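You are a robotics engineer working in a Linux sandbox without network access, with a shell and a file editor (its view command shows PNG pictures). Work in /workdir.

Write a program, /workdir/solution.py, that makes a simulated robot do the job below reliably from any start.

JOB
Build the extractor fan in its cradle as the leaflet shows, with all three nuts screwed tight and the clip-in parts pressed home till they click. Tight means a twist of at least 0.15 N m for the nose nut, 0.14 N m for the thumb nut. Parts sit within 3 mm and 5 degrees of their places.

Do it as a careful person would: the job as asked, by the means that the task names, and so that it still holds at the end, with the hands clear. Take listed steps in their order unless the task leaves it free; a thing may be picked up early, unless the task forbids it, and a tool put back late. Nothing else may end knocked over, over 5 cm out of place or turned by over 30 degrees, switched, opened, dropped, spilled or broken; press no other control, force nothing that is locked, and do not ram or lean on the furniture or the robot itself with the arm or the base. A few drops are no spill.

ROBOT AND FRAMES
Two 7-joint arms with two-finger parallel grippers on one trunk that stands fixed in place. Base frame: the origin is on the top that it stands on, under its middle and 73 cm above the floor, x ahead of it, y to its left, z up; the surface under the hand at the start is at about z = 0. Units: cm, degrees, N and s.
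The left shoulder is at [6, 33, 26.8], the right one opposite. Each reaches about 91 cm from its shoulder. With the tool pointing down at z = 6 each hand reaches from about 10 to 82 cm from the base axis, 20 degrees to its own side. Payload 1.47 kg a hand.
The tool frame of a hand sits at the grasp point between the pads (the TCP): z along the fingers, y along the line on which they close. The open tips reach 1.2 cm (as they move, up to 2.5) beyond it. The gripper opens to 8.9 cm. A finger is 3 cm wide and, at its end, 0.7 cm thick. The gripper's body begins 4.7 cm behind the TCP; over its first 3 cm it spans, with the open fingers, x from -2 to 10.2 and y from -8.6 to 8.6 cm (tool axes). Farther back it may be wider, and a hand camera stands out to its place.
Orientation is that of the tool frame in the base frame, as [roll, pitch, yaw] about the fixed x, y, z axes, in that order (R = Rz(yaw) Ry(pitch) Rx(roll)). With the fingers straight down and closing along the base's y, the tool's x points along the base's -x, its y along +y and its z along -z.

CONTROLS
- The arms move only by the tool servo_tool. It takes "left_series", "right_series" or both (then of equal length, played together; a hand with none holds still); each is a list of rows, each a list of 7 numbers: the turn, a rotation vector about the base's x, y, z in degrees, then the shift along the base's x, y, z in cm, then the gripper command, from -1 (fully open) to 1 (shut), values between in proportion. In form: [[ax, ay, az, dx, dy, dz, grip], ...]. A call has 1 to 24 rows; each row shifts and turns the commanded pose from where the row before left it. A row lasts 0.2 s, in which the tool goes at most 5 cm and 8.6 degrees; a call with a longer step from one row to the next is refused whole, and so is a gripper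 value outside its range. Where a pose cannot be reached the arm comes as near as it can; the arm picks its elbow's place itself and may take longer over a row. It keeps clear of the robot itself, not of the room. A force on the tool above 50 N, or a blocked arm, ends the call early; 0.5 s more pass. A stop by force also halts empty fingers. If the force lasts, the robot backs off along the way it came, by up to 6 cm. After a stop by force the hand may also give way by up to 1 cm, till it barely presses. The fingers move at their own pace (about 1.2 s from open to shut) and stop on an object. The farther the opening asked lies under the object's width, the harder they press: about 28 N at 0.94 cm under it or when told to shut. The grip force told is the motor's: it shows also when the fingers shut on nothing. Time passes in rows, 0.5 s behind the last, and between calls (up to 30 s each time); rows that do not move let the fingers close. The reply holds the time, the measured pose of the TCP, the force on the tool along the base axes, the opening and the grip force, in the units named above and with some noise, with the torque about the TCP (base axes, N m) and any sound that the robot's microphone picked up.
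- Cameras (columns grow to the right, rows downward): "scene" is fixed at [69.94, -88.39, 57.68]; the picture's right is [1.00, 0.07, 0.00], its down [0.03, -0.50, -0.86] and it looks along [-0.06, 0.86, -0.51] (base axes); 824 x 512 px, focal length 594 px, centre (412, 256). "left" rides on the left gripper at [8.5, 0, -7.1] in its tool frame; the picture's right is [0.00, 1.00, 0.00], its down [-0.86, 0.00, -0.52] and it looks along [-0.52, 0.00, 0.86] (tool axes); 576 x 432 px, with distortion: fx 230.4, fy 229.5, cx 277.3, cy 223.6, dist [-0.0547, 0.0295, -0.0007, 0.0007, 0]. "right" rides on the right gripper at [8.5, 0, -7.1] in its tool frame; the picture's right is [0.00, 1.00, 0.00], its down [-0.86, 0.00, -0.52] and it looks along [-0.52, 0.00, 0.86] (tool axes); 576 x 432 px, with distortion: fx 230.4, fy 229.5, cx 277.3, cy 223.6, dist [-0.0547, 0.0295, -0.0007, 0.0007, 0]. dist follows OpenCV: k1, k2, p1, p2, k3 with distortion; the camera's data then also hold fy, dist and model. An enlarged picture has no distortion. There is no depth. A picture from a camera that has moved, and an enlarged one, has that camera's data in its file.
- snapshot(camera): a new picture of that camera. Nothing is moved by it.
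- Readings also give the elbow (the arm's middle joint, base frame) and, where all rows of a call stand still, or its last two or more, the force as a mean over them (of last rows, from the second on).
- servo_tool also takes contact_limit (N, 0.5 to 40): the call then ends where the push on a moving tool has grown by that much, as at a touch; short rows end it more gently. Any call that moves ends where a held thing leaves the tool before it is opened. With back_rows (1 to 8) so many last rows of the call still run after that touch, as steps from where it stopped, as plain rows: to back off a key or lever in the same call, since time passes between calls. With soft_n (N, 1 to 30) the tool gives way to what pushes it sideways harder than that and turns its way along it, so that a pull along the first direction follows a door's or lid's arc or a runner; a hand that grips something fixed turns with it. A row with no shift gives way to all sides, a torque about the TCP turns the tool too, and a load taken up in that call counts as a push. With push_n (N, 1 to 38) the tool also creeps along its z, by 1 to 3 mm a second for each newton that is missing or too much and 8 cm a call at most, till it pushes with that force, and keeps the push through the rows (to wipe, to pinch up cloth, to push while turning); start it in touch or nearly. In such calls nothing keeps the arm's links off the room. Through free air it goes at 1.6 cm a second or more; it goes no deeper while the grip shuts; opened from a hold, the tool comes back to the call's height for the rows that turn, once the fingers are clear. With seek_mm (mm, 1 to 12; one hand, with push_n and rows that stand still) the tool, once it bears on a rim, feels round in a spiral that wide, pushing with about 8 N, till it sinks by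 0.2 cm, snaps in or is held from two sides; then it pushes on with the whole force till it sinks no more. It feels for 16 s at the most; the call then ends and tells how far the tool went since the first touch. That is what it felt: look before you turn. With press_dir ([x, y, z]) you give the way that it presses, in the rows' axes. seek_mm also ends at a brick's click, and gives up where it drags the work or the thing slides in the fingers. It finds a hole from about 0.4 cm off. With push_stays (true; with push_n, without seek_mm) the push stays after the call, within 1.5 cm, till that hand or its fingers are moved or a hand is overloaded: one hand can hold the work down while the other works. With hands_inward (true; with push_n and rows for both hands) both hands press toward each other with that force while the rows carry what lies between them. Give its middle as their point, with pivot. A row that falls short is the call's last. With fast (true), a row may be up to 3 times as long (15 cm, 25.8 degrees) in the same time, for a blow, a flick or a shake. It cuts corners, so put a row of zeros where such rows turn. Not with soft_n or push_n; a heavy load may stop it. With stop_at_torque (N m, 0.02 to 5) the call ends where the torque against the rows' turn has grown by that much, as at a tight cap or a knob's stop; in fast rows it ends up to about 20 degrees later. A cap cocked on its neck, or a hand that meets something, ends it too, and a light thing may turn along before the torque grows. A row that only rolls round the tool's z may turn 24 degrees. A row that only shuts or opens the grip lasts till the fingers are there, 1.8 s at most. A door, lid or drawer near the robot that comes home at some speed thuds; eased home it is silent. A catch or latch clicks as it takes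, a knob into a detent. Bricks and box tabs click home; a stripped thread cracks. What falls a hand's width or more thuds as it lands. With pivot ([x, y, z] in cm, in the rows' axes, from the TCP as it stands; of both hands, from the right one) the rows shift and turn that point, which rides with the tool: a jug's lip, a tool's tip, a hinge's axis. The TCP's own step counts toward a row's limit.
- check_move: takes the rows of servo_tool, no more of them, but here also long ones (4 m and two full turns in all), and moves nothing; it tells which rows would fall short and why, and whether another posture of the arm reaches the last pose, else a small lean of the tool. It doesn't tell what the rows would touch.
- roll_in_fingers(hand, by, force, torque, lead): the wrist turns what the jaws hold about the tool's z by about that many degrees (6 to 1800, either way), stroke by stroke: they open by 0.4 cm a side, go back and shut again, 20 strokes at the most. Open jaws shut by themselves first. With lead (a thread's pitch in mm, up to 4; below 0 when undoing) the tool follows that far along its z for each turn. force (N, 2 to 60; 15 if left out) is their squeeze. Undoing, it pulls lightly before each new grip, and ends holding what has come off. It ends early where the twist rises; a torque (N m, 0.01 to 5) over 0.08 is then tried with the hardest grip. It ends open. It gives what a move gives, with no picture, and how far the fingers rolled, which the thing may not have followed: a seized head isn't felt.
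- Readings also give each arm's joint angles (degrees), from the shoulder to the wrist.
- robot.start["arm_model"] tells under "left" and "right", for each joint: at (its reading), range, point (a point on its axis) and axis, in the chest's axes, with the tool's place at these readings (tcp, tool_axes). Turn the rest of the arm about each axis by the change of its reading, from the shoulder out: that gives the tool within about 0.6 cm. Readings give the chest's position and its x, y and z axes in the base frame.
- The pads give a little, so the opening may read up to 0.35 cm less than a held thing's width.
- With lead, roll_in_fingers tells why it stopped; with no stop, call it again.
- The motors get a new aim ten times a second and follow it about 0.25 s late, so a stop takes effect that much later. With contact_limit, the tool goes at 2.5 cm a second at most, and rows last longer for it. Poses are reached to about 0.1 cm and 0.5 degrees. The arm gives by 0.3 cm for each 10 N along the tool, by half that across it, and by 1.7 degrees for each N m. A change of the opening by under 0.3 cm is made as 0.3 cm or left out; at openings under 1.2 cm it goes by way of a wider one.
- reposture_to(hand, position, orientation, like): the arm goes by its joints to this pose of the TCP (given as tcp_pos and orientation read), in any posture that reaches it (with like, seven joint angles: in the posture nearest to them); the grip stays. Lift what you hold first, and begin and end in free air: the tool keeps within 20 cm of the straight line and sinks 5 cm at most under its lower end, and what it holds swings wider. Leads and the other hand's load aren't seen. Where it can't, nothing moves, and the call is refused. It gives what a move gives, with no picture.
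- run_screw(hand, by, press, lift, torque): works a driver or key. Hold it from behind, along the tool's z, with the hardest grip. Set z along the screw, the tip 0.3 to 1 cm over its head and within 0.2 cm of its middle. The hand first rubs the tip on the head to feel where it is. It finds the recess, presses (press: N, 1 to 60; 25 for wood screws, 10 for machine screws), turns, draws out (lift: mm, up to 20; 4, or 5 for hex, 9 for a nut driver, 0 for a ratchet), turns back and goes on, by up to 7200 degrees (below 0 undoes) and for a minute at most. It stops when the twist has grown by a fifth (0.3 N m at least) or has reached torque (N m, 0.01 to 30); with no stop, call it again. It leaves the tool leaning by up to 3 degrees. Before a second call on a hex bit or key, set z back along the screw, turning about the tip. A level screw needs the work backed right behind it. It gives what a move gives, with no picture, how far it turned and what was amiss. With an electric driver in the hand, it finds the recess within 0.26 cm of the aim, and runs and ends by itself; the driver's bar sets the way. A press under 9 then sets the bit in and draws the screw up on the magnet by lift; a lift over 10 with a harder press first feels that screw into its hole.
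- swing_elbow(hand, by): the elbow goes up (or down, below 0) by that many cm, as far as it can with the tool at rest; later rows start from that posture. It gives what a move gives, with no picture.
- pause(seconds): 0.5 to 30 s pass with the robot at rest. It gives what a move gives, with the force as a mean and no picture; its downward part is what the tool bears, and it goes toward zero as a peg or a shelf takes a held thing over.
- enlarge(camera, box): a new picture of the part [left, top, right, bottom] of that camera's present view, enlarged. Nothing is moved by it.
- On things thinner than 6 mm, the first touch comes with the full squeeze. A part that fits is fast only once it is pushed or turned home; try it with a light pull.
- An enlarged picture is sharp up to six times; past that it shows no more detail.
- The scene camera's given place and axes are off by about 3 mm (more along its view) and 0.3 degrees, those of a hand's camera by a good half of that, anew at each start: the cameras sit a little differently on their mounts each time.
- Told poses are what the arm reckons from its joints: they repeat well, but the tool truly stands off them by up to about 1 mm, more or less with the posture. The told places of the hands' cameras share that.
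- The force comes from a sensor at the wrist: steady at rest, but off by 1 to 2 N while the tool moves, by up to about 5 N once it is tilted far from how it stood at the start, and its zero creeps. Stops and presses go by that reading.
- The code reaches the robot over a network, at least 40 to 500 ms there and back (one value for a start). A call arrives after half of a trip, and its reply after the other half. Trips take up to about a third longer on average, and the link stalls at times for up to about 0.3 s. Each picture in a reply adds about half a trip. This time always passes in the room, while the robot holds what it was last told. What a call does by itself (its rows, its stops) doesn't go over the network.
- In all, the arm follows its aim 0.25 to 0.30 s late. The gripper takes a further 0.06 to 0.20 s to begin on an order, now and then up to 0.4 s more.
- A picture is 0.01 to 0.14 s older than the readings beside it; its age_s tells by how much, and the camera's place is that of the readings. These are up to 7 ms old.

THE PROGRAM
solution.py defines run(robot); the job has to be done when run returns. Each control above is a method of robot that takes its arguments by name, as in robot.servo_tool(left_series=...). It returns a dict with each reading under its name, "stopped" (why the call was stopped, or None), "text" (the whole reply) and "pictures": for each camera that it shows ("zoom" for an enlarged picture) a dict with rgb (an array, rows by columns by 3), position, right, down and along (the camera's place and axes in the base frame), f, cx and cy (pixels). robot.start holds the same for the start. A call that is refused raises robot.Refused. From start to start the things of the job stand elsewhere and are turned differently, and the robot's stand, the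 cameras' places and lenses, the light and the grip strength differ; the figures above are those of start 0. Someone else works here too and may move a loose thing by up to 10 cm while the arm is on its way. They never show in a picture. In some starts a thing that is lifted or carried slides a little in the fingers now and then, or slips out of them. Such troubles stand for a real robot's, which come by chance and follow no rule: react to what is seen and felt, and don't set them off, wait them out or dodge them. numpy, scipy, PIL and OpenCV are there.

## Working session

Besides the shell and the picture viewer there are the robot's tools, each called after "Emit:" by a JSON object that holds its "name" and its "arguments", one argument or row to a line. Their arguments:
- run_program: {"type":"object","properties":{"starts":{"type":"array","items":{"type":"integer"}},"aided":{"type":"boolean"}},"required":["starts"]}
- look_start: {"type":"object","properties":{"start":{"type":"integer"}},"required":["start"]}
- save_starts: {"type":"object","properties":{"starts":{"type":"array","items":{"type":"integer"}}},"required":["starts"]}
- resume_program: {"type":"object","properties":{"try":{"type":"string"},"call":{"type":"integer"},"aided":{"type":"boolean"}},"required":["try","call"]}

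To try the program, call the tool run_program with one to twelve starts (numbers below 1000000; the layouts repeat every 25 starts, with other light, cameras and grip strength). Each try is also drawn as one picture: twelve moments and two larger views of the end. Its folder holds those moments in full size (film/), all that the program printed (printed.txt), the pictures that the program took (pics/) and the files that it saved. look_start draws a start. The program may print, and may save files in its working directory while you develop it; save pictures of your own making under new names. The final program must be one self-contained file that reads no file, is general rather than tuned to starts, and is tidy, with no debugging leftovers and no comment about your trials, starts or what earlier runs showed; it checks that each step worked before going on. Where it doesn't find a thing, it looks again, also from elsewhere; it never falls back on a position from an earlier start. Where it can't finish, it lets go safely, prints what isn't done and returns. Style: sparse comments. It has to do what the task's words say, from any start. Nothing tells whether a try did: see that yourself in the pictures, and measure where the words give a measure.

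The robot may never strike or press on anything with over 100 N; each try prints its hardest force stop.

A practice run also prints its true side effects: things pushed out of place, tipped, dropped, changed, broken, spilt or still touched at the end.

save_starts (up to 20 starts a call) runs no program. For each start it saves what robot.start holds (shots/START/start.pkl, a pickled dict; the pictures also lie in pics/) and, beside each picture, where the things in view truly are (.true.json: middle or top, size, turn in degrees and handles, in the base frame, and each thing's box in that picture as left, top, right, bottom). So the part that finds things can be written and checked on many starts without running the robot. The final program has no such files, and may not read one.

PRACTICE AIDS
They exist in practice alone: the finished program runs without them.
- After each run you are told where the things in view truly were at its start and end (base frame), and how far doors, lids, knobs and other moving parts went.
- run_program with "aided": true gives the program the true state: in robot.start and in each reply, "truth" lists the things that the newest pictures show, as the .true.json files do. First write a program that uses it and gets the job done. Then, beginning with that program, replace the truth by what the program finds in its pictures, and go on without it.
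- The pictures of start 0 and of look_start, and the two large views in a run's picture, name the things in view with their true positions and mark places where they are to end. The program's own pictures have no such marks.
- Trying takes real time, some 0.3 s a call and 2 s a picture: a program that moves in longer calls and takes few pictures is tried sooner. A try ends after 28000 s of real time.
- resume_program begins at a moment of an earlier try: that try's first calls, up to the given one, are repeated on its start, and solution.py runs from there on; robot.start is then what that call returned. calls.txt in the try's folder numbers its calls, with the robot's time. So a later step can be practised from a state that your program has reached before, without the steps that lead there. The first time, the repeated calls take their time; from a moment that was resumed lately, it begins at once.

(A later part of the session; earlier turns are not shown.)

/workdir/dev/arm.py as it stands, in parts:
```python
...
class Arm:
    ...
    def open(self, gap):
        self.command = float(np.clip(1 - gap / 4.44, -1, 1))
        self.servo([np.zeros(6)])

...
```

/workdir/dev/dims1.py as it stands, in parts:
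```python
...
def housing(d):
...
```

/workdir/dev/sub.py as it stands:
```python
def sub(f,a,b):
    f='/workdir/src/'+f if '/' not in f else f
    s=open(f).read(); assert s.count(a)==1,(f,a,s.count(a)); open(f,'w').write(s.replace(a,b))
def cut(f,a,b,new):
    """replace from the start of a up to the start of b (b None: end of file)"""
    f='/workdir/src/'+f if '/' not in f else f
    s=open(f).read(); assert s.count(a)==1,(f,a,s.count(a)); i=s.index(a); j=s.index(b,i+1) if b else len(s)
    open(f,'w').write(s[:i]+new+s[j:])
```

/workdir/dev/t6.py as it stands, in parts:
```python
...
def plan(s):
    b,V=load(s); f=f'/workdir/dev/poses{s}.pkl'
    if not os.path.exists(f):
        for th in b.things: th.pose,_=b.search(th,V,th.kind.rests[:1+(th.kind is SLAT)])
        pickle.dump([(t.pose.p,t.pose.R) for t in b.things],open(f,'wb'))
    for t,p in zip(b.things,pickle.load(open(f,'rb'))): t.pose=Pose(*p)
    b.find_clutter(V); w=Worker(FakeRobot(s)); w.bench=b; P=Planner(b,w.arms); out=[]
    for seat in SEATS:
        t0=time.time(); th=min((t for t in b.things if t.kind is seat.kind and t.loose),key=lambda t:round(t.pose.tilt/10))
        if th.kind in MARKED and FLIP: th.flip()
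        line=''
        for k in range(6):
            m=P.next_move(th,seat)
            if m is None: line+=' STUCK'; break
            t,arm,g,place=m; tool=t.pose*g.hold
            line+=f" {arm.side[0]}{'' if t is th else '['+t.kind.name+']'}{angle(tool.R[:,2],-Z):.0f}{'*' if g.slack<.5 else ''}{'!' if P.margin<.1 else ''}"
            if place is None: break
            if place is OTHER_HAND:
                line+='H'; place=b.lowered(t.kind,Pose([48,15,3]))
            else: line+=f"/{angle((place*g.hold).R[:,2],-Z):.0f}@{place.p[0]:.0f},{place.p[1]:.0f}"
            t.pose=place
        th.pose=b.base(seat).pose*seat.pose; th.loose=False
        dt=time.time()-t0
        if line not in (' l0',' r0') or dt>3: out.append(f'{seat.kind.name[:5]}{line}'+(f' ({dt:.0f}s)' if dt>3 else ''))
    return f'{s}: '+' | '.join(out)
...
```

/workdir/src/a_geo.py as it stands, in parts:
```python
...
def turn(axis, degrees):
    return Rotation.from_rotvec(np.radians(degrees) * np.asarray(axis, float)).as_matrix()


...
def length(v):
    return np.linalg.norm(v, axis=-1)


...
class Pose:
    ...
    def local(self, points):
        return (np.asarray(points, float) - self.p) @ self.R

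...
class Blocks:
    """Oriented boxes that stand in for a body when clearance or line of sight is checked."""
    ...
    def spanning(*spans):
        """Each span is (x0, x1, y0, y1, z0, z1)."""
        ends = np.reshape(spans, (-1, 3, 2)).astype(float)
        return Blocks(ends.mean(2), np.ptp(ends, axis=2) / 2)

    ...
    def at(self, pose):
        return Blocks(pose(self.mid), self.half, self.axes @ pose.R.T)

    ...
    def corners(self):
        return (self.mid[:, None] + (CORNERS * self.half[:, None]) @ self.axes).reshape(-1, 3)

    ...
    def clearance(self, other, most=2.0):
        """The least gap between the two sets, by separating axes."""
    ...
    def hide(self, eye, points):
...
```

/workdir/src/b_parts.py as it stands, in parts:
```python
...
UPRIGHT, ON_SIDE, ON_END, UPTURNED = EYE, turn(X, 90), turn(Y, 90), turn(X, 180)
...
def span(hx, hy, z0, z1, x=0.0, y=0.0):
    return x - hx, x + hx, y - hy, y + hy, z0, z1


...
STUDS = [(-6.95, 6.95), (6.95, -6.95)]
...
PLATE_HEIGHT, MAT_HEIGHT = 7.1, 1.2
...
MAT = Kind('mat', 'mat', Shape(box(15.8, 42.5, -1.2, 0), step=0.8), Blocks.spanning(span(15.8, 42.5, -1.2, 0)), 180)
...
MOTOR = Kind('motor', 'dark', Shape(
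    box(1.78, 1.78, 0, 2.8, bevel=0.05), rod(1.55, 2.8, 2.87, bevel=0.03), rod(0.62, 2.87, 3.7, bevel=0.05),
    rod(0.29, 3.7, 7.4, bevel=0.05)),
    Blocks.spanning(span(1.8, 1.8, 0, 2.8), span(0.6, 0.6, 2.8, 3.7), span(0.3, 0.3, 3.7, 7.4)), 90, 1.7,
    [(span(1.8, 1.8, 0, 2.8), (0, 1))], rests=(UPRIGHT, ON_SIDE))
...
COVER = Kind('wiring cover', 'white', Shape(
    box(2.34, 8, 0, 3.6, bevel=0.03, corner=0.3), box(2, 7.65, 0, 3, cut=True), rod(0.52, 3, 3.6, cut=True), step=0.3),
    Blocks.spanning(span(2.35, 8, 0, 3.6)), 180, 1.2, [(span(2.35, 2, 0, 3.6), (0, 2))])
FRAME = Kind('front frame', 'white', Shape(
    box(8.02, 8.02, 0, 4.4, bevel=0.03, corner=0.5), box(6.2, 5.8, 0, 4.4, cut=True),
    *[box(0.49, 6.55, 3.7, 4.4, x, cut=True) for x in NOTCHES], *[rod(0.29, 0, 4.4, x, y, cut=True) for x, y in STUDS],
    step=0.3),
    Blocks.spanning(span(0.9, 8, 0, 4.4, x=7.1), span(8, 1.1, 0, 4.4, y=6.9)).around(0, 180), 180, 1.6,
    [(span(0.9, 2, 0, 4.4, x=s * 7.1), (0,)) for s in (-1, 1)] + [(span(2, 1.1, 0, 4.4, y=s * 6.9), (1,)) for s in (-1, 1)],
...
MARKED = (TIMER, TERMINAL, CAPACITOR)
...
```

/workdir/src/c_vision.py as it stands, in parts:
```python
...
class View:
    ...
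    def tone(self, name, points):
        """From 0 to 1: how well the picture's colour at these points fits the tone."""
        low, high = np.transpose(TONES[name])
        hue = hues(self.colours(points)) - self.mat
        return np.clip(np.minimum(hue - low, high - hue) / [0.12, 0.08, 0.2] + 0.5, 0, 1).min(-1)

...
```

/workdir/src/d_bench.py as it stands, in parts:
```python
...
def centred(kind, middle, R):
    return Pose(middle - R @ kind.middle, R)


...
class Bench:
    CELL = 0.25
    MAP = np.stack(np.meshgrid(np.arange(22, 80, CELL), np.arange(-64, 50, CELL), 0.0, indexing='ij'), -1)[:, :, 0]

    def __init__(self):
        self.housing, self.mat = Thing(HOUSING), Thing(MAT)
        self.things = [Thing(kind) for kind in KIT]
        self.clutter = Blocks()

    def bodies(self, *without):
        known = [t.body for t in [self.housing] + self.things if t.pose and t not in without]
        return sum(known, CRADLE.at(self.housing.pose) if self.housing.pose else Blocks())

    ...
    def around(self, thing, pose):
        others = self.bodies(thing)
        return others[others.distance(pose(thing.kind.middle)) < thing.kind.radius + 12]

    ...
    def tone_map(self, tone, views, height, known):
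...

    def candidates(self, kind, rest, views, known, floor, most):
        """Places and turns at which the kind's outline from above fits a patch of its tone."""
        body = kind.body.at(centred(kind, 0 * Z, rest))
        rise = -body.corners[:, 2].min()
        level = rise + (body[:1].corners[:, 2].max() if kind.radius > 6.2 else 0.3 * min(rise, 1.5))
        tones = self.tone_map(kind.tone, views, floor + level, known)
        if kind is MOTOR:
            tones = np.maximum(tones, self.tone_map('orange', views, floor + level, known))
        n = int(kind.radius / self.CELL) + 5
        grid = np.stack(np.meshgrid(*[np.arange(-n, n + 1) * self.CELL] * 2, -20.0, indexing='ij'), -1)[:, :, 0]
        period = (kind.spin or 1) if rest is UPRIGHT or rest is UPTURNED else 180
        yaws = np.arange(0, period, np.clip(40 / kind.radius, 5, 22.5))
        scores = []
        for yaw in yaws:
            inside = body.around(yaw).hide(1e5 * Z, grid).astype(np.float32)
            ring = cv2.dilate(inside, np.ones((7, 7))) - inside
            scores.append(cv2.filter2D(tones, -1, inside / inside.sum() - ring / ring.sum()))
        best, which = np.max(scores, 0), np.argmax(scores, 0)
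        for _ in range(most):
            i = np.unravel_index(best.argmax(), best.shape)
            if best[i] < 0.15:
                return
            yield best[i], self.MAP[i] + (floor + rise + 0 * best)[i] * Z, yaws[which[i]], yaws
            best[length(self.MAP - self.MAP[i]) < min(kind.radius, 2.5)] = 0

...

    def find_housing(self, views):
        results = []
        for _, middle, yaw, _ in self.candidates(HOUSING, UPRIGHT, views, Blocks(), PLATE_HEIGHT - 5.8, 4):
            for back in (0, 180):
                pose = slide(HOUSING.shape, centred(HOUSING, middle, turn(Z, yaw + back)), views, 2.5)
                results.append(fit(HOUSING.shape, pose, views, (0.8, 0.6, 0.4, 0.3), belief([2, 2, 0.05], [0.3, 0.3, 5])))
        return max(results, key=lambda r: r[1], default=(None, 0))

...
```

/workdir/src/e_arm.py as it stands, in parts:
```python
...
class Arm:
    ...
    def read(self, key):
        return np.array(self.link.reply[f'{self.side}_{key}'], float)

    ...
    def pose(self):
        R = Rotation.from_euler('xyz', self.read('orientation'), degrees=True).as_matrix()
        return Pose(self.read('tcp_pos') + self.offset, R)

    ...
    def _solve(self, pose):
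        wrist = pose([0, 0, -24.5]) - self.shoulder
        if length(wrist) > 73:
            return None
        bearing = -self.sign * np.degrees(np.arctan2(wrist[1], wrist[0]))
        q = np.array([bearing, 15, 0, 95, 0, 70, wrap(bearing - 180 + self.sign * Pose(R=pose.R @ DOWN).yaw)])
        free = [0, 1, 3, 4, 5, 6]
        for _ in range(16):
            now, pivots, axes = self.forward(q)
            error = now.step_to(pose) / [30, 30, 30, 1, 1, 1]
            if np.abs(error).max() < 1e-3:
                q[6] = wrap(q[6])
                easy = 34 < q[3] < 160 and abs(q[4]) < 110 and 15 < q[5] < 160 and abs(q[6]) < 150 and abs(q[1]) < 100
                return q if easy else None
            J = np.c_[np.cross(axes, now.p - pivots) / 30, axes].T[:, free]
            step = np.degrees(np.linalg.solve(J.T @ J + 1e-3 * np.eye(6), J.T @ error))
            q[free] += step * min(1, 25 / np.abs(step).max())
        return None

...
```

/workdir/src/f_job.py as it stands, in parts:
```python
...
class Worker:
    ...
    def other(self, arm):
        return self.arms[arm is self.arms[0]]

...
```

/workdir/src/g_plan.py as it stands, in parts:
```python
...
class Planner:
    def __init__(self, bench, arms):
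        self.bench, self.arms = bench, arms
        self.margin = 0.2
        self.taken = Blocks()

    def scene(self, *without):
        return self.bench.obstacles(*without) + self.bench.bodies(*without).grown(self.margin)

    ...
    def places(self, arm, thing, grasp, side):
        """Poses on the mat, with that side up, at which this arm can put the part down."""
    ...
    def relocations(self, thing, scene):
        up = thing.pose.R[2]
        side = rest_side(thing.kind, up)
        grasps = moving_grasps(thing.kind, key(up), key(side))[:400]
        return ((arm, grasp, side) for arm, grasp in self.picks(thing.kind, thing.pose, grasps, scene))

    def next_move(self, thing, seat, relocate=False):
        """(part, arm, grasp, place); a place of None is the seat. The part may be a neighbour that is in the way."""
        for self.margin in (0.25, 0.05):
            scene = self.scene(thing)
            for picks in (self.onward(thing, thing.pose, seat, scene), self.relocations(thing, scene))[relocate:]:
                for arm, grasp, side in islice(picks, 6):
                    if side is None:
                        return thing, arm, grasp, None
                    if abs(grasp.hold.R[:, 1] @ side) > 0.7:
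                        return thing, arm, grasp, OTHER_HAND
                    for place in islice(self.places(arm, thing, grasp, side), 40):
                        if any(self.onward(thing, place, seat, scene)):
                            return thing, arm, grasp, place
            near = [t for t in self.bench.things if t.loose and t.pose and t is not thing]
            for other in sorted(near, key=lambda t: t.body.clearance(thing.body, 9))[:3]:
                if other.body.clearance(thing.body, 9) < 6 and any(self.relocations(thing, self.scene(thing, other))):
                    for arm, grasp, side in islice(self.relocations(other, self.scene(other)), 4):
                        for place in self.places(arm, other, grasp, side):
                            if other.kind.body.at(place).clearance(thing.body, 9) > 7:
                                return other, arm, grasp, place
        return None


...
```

View /tmp/m.png

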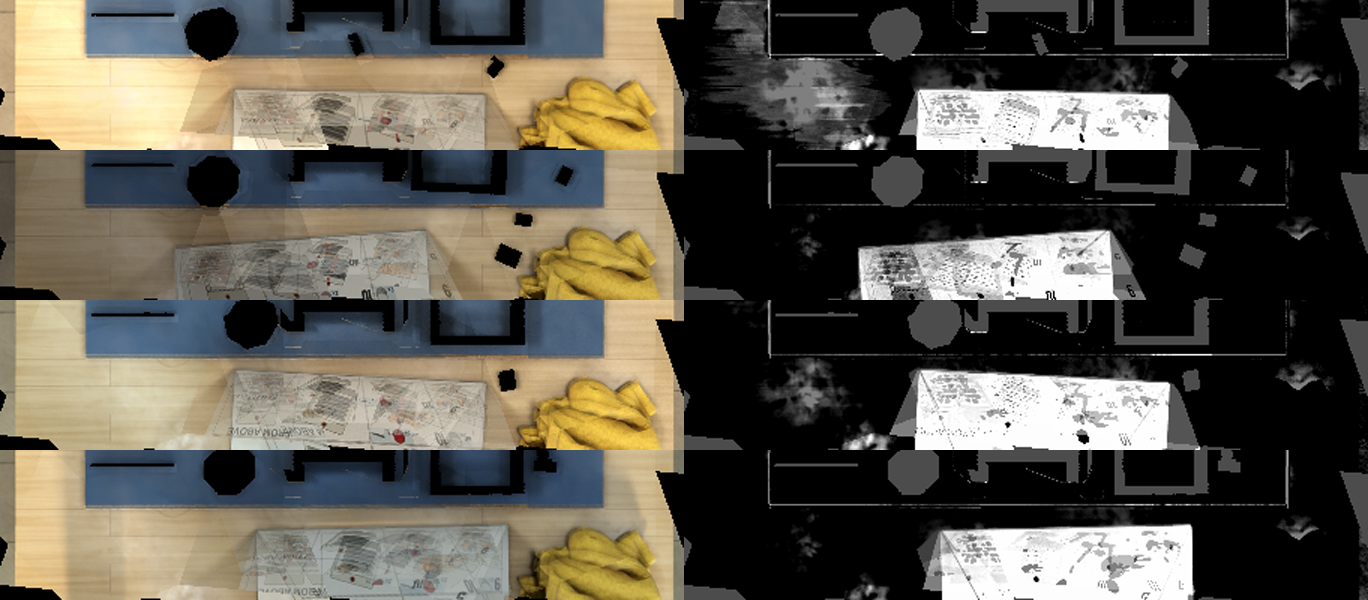

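View /workdir/runs/018_start3/film/00_0s.png

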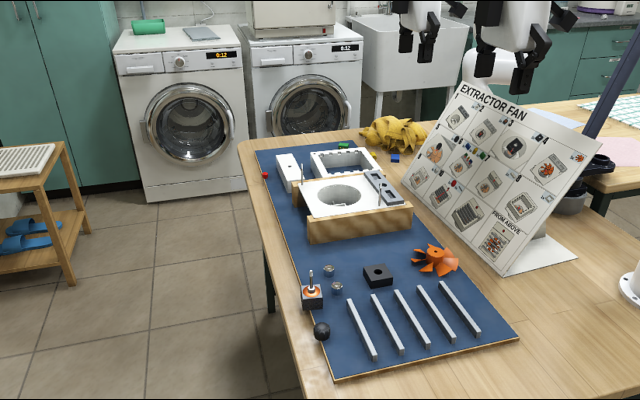

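```bash
cd /workdir && python3 - <<'EOF'
exec(open('/workdir/dev/sub.py').read())
cut('d_bench.py','    def candidates(self','    def find_housing(self','''    def outlines(self, tones, body, yaws, margin=3):
        """How well the body's outline from above, at the best of these turns, fits a patch at each place of the map."""
        n = int(length(body.corners[:, :2]).max() / self.CELL) + margin + 2
        grid = np.stack(np.meshgrid(*[np.arange(-n, n + 1) * self.CELL] * 2, -20.0, indexing='ij'), -1)[:, :, 0]
        scores = []
        for yaw in yaws:
            inside = body.around(yaw).hide(1e5 * Z, grid).astype(np.float32)
            ring = cv2.dilate(inside, np.ones((2 * margin + 1,) * 2)) - inside
            scores.append(cv2.filter2D(tones, -1, inside / inside.sum() - ring / ring.sum()))
        return np.max(scores, 0), yaws[np.argmax(scores, 0)]

    def candidates(self, kind, rest, views, known, floor, most):
        """Places and turns at which the kind, lying so on the floor, fits a patch of its tone."""
        body = kind.body.at(centred(kind, 0 * Z, rest))
        rise = -body.corners[:, 2].min()
        level = floor + rise + (body[:1].corners[:, 2].max() if kind.radius > 6.2 else 0.3 * min(rise, 1.5))
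        tones = self.tone_map(kind.tone, views, level, known)
        if kind is MOTOR:
            tones = np.maximum(tones, self.tone_map('orange', views, level, known))
        period = (kind.spin or 1) if rest is UPRIGHT or rest is UPTURNED else 180
        yaws = np.arange(0, period, np.clip(40 / kind.radius, 5, 22.5))
        best, yaw = self.outlines(tones, body, yaws)
        for _ in range(most):
            i = np.unravel_index(best.argmax(), best.shape)
            if best[i] < 0.15:
                return
            yield best[i], self.MAP[i] + (floor + rise + 0 * best)[i] * Z, yaw[i], yaws
            best[length(self.MAP - self.MAP[i]) < min(kind.radius, 2.5)] = 0

    def find_clutter(self, views):
        """The leaflet, a board that leans back from the front of its foot, and the cloth beside it."""
        table, known = self.mat.pose.p[2] - MAT_HEIGHT, self.bodies()
        near = self.mat.pose.local(self.MAP)[..., 0] < -MAT.body.half[0, 0] - 0.5
        foot = Blocks.spanning((-6, 0, -21, 21, 0, 1))
        best, yaw = self.outlines(self.tone_map('grey', views, table, known) * near, foot, np.arange(-16, 17.0), 4)
        i = np.unravel_index(best.argmax(), best.shape)
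        board = Blocks.spanning((-8, 0.4, -21.5, 21.5, 0, 33)).at(Pose(R=turn(Y, -38)))
        self.clutter = board.at(Pose(self.MAP[i] + table * Z, turn(Z, yaw[i])))
        cloth = ((self.tone_map('yellow', views, table + 1, known) > 0.45) & near).astype(np.uint8)
        cloth = cv2.morphologyEx(cv2.morphologyEx(cloth, cv2.MORPH_CLOSE, np.ones((3, 3))), cv2.MORPH_OPEN, np.ones((13, 13)))
        x, y, _ = self.MAP[cloth > 0].T
        for row in np.unique(x // 2):
            band = y[x // 2 == row]
            self.clutter += Blocks.spanning((2 * row, 2 * row + 2, band.min(), band.max(), table, table + 4.5))

''')
sub('d_bench.py',"np.arange(22, 80, CELL)","np.arange(16, 80, CELL)")
sub('e_arm.py',"34 < q[3] < 160","34 < q[3] < 167")
sub('g_plan.py',"""        self.taken = Blocks()
""","""        self.taken = Blocks.spanning((-13, 8, -8, 8, 0, 5.3), *[span(1, 1, 0, 6.3, x, y) for x, y in STUDS]).at(bench.housing.pose)
""")
sub('g_plan.py',"""    def next_move(self""","""    def hemmed_in(self, thing):
        \"\"\"Whether the finished fan would keep the hands from this part.\"\"\"
        return thing.body.clearance(self.taken, 12) < 12 and not any(self.relocations(thing, self.scene(thing) + self.taken))

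    def aside(self, thing, away_from):
        for arm, grasp, side in islice(self.relocations(thing, self.scene(thing)), 4):
            for place in self.places(arm, thing, grasp, side):
                if thing.kind.body.at(place).clearance(away_from, 9) > 7:
                    return thing, arm, grasp, place
        return None

    def next_move(self""")
cut('g_plan.py',"""                if other.body.clearance(thing.body, 9) < 6""","""        return None


OTHER""","""                if other.body.clearance(thing.body, 9) < 6 and any(self.relocations(thing, self.scene(thing, other))):
                    if move := self.aside(other, thing.body):
                        return move
""")
sub('dev/t6.py',"""        if th.kind in MARKED""","""        if seat.kind is COVER:
            for t in b.things:
                if t.loose and t.kind not in (COVER,FRAME) and P.hemmed_in(t):
                    m=P.aside(t,P.taken); out.append(f'early {t.kind.name} {m and m[3].p}')
                    if m: t.pose=m[3]
        if th.kind in MARKED""")
sub('dev/t6.py',"out=[]\n","out=[f'leaflet {b.clutter.mid[0]} {len(b.clutter.mid)}']\n")
EOF
time OMP_NUM_THREADS=1 python3 dev/t6.py 0 1 2 3 4 5 6 7 8 9 10 11 -f
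```

```text
0: leaflet [ 18.6  -10.02  10.66] 7 | timer r10/10@59,-44 r55/35@58,-46 r0 | capac l5/5@49,10 r55/35@48,10 l0 | termi l0/0@44,10 l35/55@52,4 l0 | thumb l0/0@48,11 r0 | slat l0*/0@46,13 l0 | slat l0H l0
1: leaflet [19.4  -5.6  10.66] 8 | motor r0/29@43,10 l0 | impel r13/0@47,11 l0 | timer r15*/15@50,-44 r55/35@49,-46 r0 | capac r0/0@49,11 r35/55@53,9 l0 | termi r0/0@45,-44 r35/55@50,-46 r0 | thumb l0/0@48,12 r0 | pilot r0/0@47,-34 r0 | slat l0* | slat l0H l0
2: leaflet [21.1  -1.75 10.66] 7 | motor l1/23@61,8 l0 | timer r0/0@52,-45 r55/35@51,-45 r0 | capac r0/0@55,-46 r35/55@54,-46 r0 | termi r10/33@60,-45 r35/55@60,-45 r0 | thumb l0/0@48,13 r0 | slat l0H l0
3: leaflet [19.13 -0.92 10.66] 8 | timer l5/5@44,10 r55/35@47,11 l0 | capac r0/0@53,-43 r55/35@53,-45 r0 | termi r0/0@48,-44 r35/55@53,-45 r0 | thumb l0/0@48,12 r0
4: leaflet [15.87  3.19 10.66] 8 | timer r0/0@61,-45 r55/35@47,-45 r0 | capac r0/0@45,-47 r35/55@49,-42 r0 | termi r0/0@46,-45 r35/55@48,11 r0
5: leaflet [18.65 -2.6  10.66] 8 | motor l0/31@52,7 l0 | timer r55/35@57,-46 r0 | capac r0/0@57,-46 r55/35@56,-47 r0 | termi r5/8@41,-44 r35/55@56,-46 r0 | thumb l0/0@48,12 r0 | slat l0H l0
6: leaflet [21.37 -9.56 10.67] 8 | motor r0/23@54,7 l0 | timer r0/0@55,10 r55/35@48,11 r0 | capac r55/35@45,-47 r0 | termi r5/5@44,-46 r35/55@61,-46 r0 | thumb l0/0@48,11 r0
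7: leaflet [ 20.35 -12.75  10.65] 8 | impel r10/0@56,10 l0 | timer r0/0@63,-45 r55/35@62,-46 r0 | capac r5/5@48,-47 r35/55@49,-47 r0 | termi r0/0@48,-45 r35/55@54,-46 r0
8: leaflet [18.86 -4.29 10.66] 8 | impel r13/1@53,9 l0 | timer r0/0@53,-42 r55/35@48,-46 r0 | capac r0/0@49,-46 r35/55@53,-46 r0 | termi r55/35@48,-46 r0 | early pilot lens [ 48.29 -46.53   1.19] | thumb l0/0@48,12 r0
9: leaflet [ 20.85 -13.98  10.65] 8 | motor l13/19@47,-29 r0 | timer r[capacitor]0*/0@59,-47 r0/0@49,-43 r55/35@44,-46 r0 | capac r0/0@61,-46 r55/35@60,-46 r0 | termi r0/0@49,-45 r35/55@53,-45 r0 | thumb l0/0@48,13 r0
10: leaflet [17.12 -7.69 10.66] 8 | impel r13/0@44,4 l0 | timer r0/0@56,-50 r55/35@55,-51 r0 | capac r0/0@41,-50 r35/55@55,-52 r0 | termi r35/55@48,-51 r0
11: leaflet [20.12 -5.69 10.66] 7 | motor l0/24@54,9 l0 | nose  l5/37@48,11 l0 | timer r18/19@50,-44 r55/35@49,-45 r0 | capac r0/0@48,-47 r35/55@49,-46 r0 | termi r0/0@48,-45 r35/55@52,-44 r0 | thumb l0/0@48,13 r0 | slat l0H l0
real	0m14.852s
user	0m27.488s
sys	0m0.385s
```

```bash
cd /workdir && grep -l stop_at_torque dev/*.py runs/*/solution.py; for r in 011 012 013; do echo == $r; sed -n '/^def run/,$p' runs/${r}_start0/solution.py | grep -n -E "roll|turn|torque|push" | cut -c1-260; grep -E "^(turn|roll|push|down)" runs/${r}_start0/printed.txt | cut -c1-170 | tail -14; done
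```

```text
dev/e7.py
runs/012_start0/solution.py
== 011
7:    push(b, h, 4); tr()
9:        b.servo(h, [[0,0,-10,0,0,0,1]]*3, push_n=4); say(b, h, 'turn'); 
12:        b.last = robot.roll_in_fingers(hand=h, by=360, force=15, torque=0.2, lead=1.5); say(b, h, 'roll t=%s'%b.last['time_s']); tr()
push4{}: [55.21, -7.49, 11.81] [-179.8, 0.1, -89.9] F=[-0.4, 0.5, 4.0] T=[0.09, -0.07, 0.01] gap=2.75 gf=27.5 
turn: [55.25, -7.5, 11.81] [-179.8, -0.1, -120.0] F=[-0.4, -0.4, 4.2] T=[0.01, -0.03, 0.03] gap=2.75 gf=27.8 
turn: [55.23, -7.52, 11.8] [-179.7, 0.2, -149.7] F=[1.1, -0.1, 3.7] T=[0.02, 0.09, 0.03] gap=2.75 gf=28.2 
turn: [55.24, -7.53, 11.79] [-179.8, 0.1, -179.8] F=[1.3, -0.7, 3.0] T=[-0.16, 0.04, 0.03] gap=2.75 gf=27.7 
roll t=169.2: [55.2, -7.53, 11.72] [-179.4, 0.2, -179.8] F=[0.2, -0.4, -0.3] T=[0.07, 0.04, 0.0] gap=4.16 gf=0.0 fingers rolled: 360.0 | strokes: 3
roll t=197.9: [55.23, -7.49, 11.69] [-178.9, 0.0, -179.9] F=[0.0, -0.2, -0.3] T=[0.04, 0.01, 0.0] gap=4.16 gf=0.1 fingers rolled: 360.0 | strokes: 3
roll t=226.6: [55.24, -7.42, 11.62] [-179.0, 0.1, -179.7] F=[0.2, -0.2, 0.0] T=[0.03, 0.06, 0.01] gap=4.16 gf=0.1 fingers rolled: 360.0 | strokes: 3
roll t=255.8: [55.28, -7.38, 11.54] [-178.8, -0.2, -179.8] F=[0.2, -0.1, -0.7] T=[0.02, 0.05, 0.0] gap=4.16 gf=0.1 fingers rolled: 360.0 | strokes: 3
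roll t=284.8: [55.3, -7.36, 11.43] [-179.3, -0.2, -179.6] F=[0.2, -0.1, -0.3] T=[0.02, 0.05, 0.0] gap=4.16 gf=0.0 fingers rolled: 360.0 | strokes: 3
== 012
12:            b.servo(h, [[0,0,-10,0,0,-0.1/36,1]]*3, stop_at_torque=0.1); say(b, h, 'turn')
20:    b.last = robot.roll_in_fingers(hand=h, by=360, force=15, torque=0.22, lead=1.0); say(b, h, 'roll t=%s'%b.last['time_s']); tr()
21:    b.last = robot.roll_in_fingers(hand=h, by=360, force=15, torque=0.3, lead=1.0); say(b, h, 'roll t=%s'%b.last['time_s']); tr()
22:    b.last = robot.roll_in_fingers(hand=h, by=360, force=15, torque=0.45, lead=1.0); say(b, h, 'roll t=%s'%b.last['time_s']); tr()
23:    b.last = robot.roll_in_fingers(hand=h, by=360, force=15, torque=0.7, lead=1.0); say(b, h, 'roll t=%s'%b.last['time_s']); tr()
turn: [55.2, -7.46, 11.37] [-180.0, 0.1, 30.1] F=[0.6, -0.7, -0.4] T=[0.1, 0.06, 0.0] gap=2.75 gf=28.3 
turn: [55.26, -7.42, 11.35] [179.8, 0.2, -0.1] F=[0.6, 0.6, -0.1] T=[0.12, 0.09, -0.01] gap=2.75 gf=28.0 
turn: [55.27, -7.43, 11.33] [179.9, 0.0, -30.1] F=[1.5, 0.8, -0.2] T=[0.22, -0.05, 0.02] gap=2.75 gf=28.2 
turn: [55.24, -7.47, 11.32] [-179.9, 0.1, -59.8] F=[2.5, 0.7, -0.2] T=[0.1, -0.21, 0.02] gap=2.75 gf=28.2 
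turn: [55.24, -7.5, 11.33] [179.9, 0.1, -89.8] F=[1.8, 0.0, 0.1] T=[0.0, -0.18, -0.01] gap=2.75 gf=28.3 
turn: [55.21, -7.5, 11.34] [179.9, 0.0, -119.9] F=[2.2, -0.5, 0.0] T=[0.02, -0.13, 0.01] gap=2.75 gf=28.0 
turn: [55.2, -7.53, 11.33] [179.9, 0.0, -149.6] F=[0.9, -1.8, -0.3] T=[-0.16, 0.03, 0.03] gap=2.75 gf=27.9 
turn: [55.19, -7.45, 11.35] [-180.0, 0.0, -179.7] F=[0.0, -0.9, -0.1] T=[-0.06, 0.09, 0.02] gap=2.75 gf=28.0 
turn: [55.24, -7.48, 11.28] [-179.5, 0.1, 30.7] F=[0.7, -0.5, 0.9] T=[0.04, 0.04, -0.02] gap=2.75 gf=28.2 stopped in row 3 (left hand): the torque grew by the amount aske
roll t=338.8: [55.28, -7.51, 11.25] [-179.6, 0.0, 13.5] F=[0.4, -0.2, -0.2] T=[0.04, 0.06, 0.0] gap=4.19 gf=0.1 fingers rolled: 1.0 | strokes: 2 | stopped: the twist at t
roll t=352.1: [55.28, -7.51, 11.24] [-179.8, 0.0, 2.0] F=[0.1, -0.4, 0.0] T=[0.07, 0.03, 0.0] gap=4.16 gf=0.0 fingers rolled: 7.0 | strokes: 2 | stopped: the twist at the
roll t=365.4: [55.27, -7.53, 11.21] [-179.7, -0.1, -19.4] F=[0.1, -0.1, -0.3] T=[0.02, 0.02, 0.0] gap=4.19 gf=0.1 fingers rolled: 10.0 | strokes: 2 | stopped: the twist a
roll t=396.3: [55.29, -7.48, 11.17] [-180.0, 0.1, -93.8] F=[-0.1, 0.0, -0.5] T=[0.02, -0.01, 0.0] gap=4.19 gf=0.0 fingers rolled: 229.0 | strokes: 4 | stopped: it turns t
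== 013
24:        b.move(h, p2+[0,0,6], R2); say(b, h, 'turned'); tr(name); b.move(h, p2+[0,0,.4], R2); down(b, h, 1, 3); zoom(b, 'scene', p2, 8); release(w); tr(name)
33:    down(b, h, 2, 5); push(b, h, 10); tr('timer module'); push(b, h, 20); push(b, h, 27); tr('timer module'); release(1.2); shot(b, h, [*P, 8.5], 3, 'timer module')
```

```bash
cd /workdir && wc -l src/* && sed -n '/^def run/,$p' runs/012_start0/solution.py | cut -c1-220
```

```text
  218 src/a_geo.py
  125 src/b_parts.py
  178 src/c_vision.py
  190 src/d_bench.py
  170 src/e_arm.py
  113 src/f_job.py
  200 src/g_plan.py
   13 src/z_dev.txt
 1207 total
def run(robot):
    b = Bot(robot); h = 'left'; b.grip[h] = gcmd(4.0)
    say(b, h, 'start')
    def tr():
        for t in b.r.snapshot(camera='scene').get('truth', []):
            if t['name'] in ('nose nut','impeller','fan motor'): print('   truth', t['name'], t['centre'], t['yaw'], t['tilt'], t['foot_top_z'])
    for k in range(2):
        b.servo(h, [[0,0,20,0,0,0,b.grip[h]]]*12); say(b, h, 'back')
        fine(b, h, np.array([55.2, -7.48, 11.3]), Rz(240)@DOWN); say(b, h, 'fine')
        grip(b, h, 0); say(b, h, 'shut t=%s'%b.last['time_s'])
        for i in range(8):
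            b.servo(h, [[0,0,-10,0,0,-0.1/36,1]]*3, stop_at_torque=0.1); say(b, h, 'turn')
            if b.last['stopped']: break
        if b.last['stopped']: break
        grip(b, h, 4.0); tr()
    tr()
    for i in range(3):
        b.servo(h, [[0,0,-2,0,0,0,1],[0,0,0,0,0,0,1],[0,0,0,0,0,0,1]]); say(b, h, 'nudge')
    tr()
    b.last = robot.roll_in_fingers(hand=h, by=360, force=15, torque=0.22, lead=1.0); say(b, h, 'roll t=%s'%b.last['time_s']); tr()
    b.last = robot.roll_in_fingers(hand=h, by=360, force=15, torque=0.3, lead=1.0); say(b, h, 'roll t=%s'%b.last['time_s']); tr()
    b.last = robot.roll_in_fingers(hand=h, by=360, force=15, torque=0.45, lead=1.0); say(b, h, 'roll t=%s'%b.last['time_s']); tr()
    b.last = robot.roll_in_fingers(hand=h, by=360, force=15, torque=0.7, lead=1.0); say(b, h, 'roll t=%s'%b.last['time_s']); tr()
```

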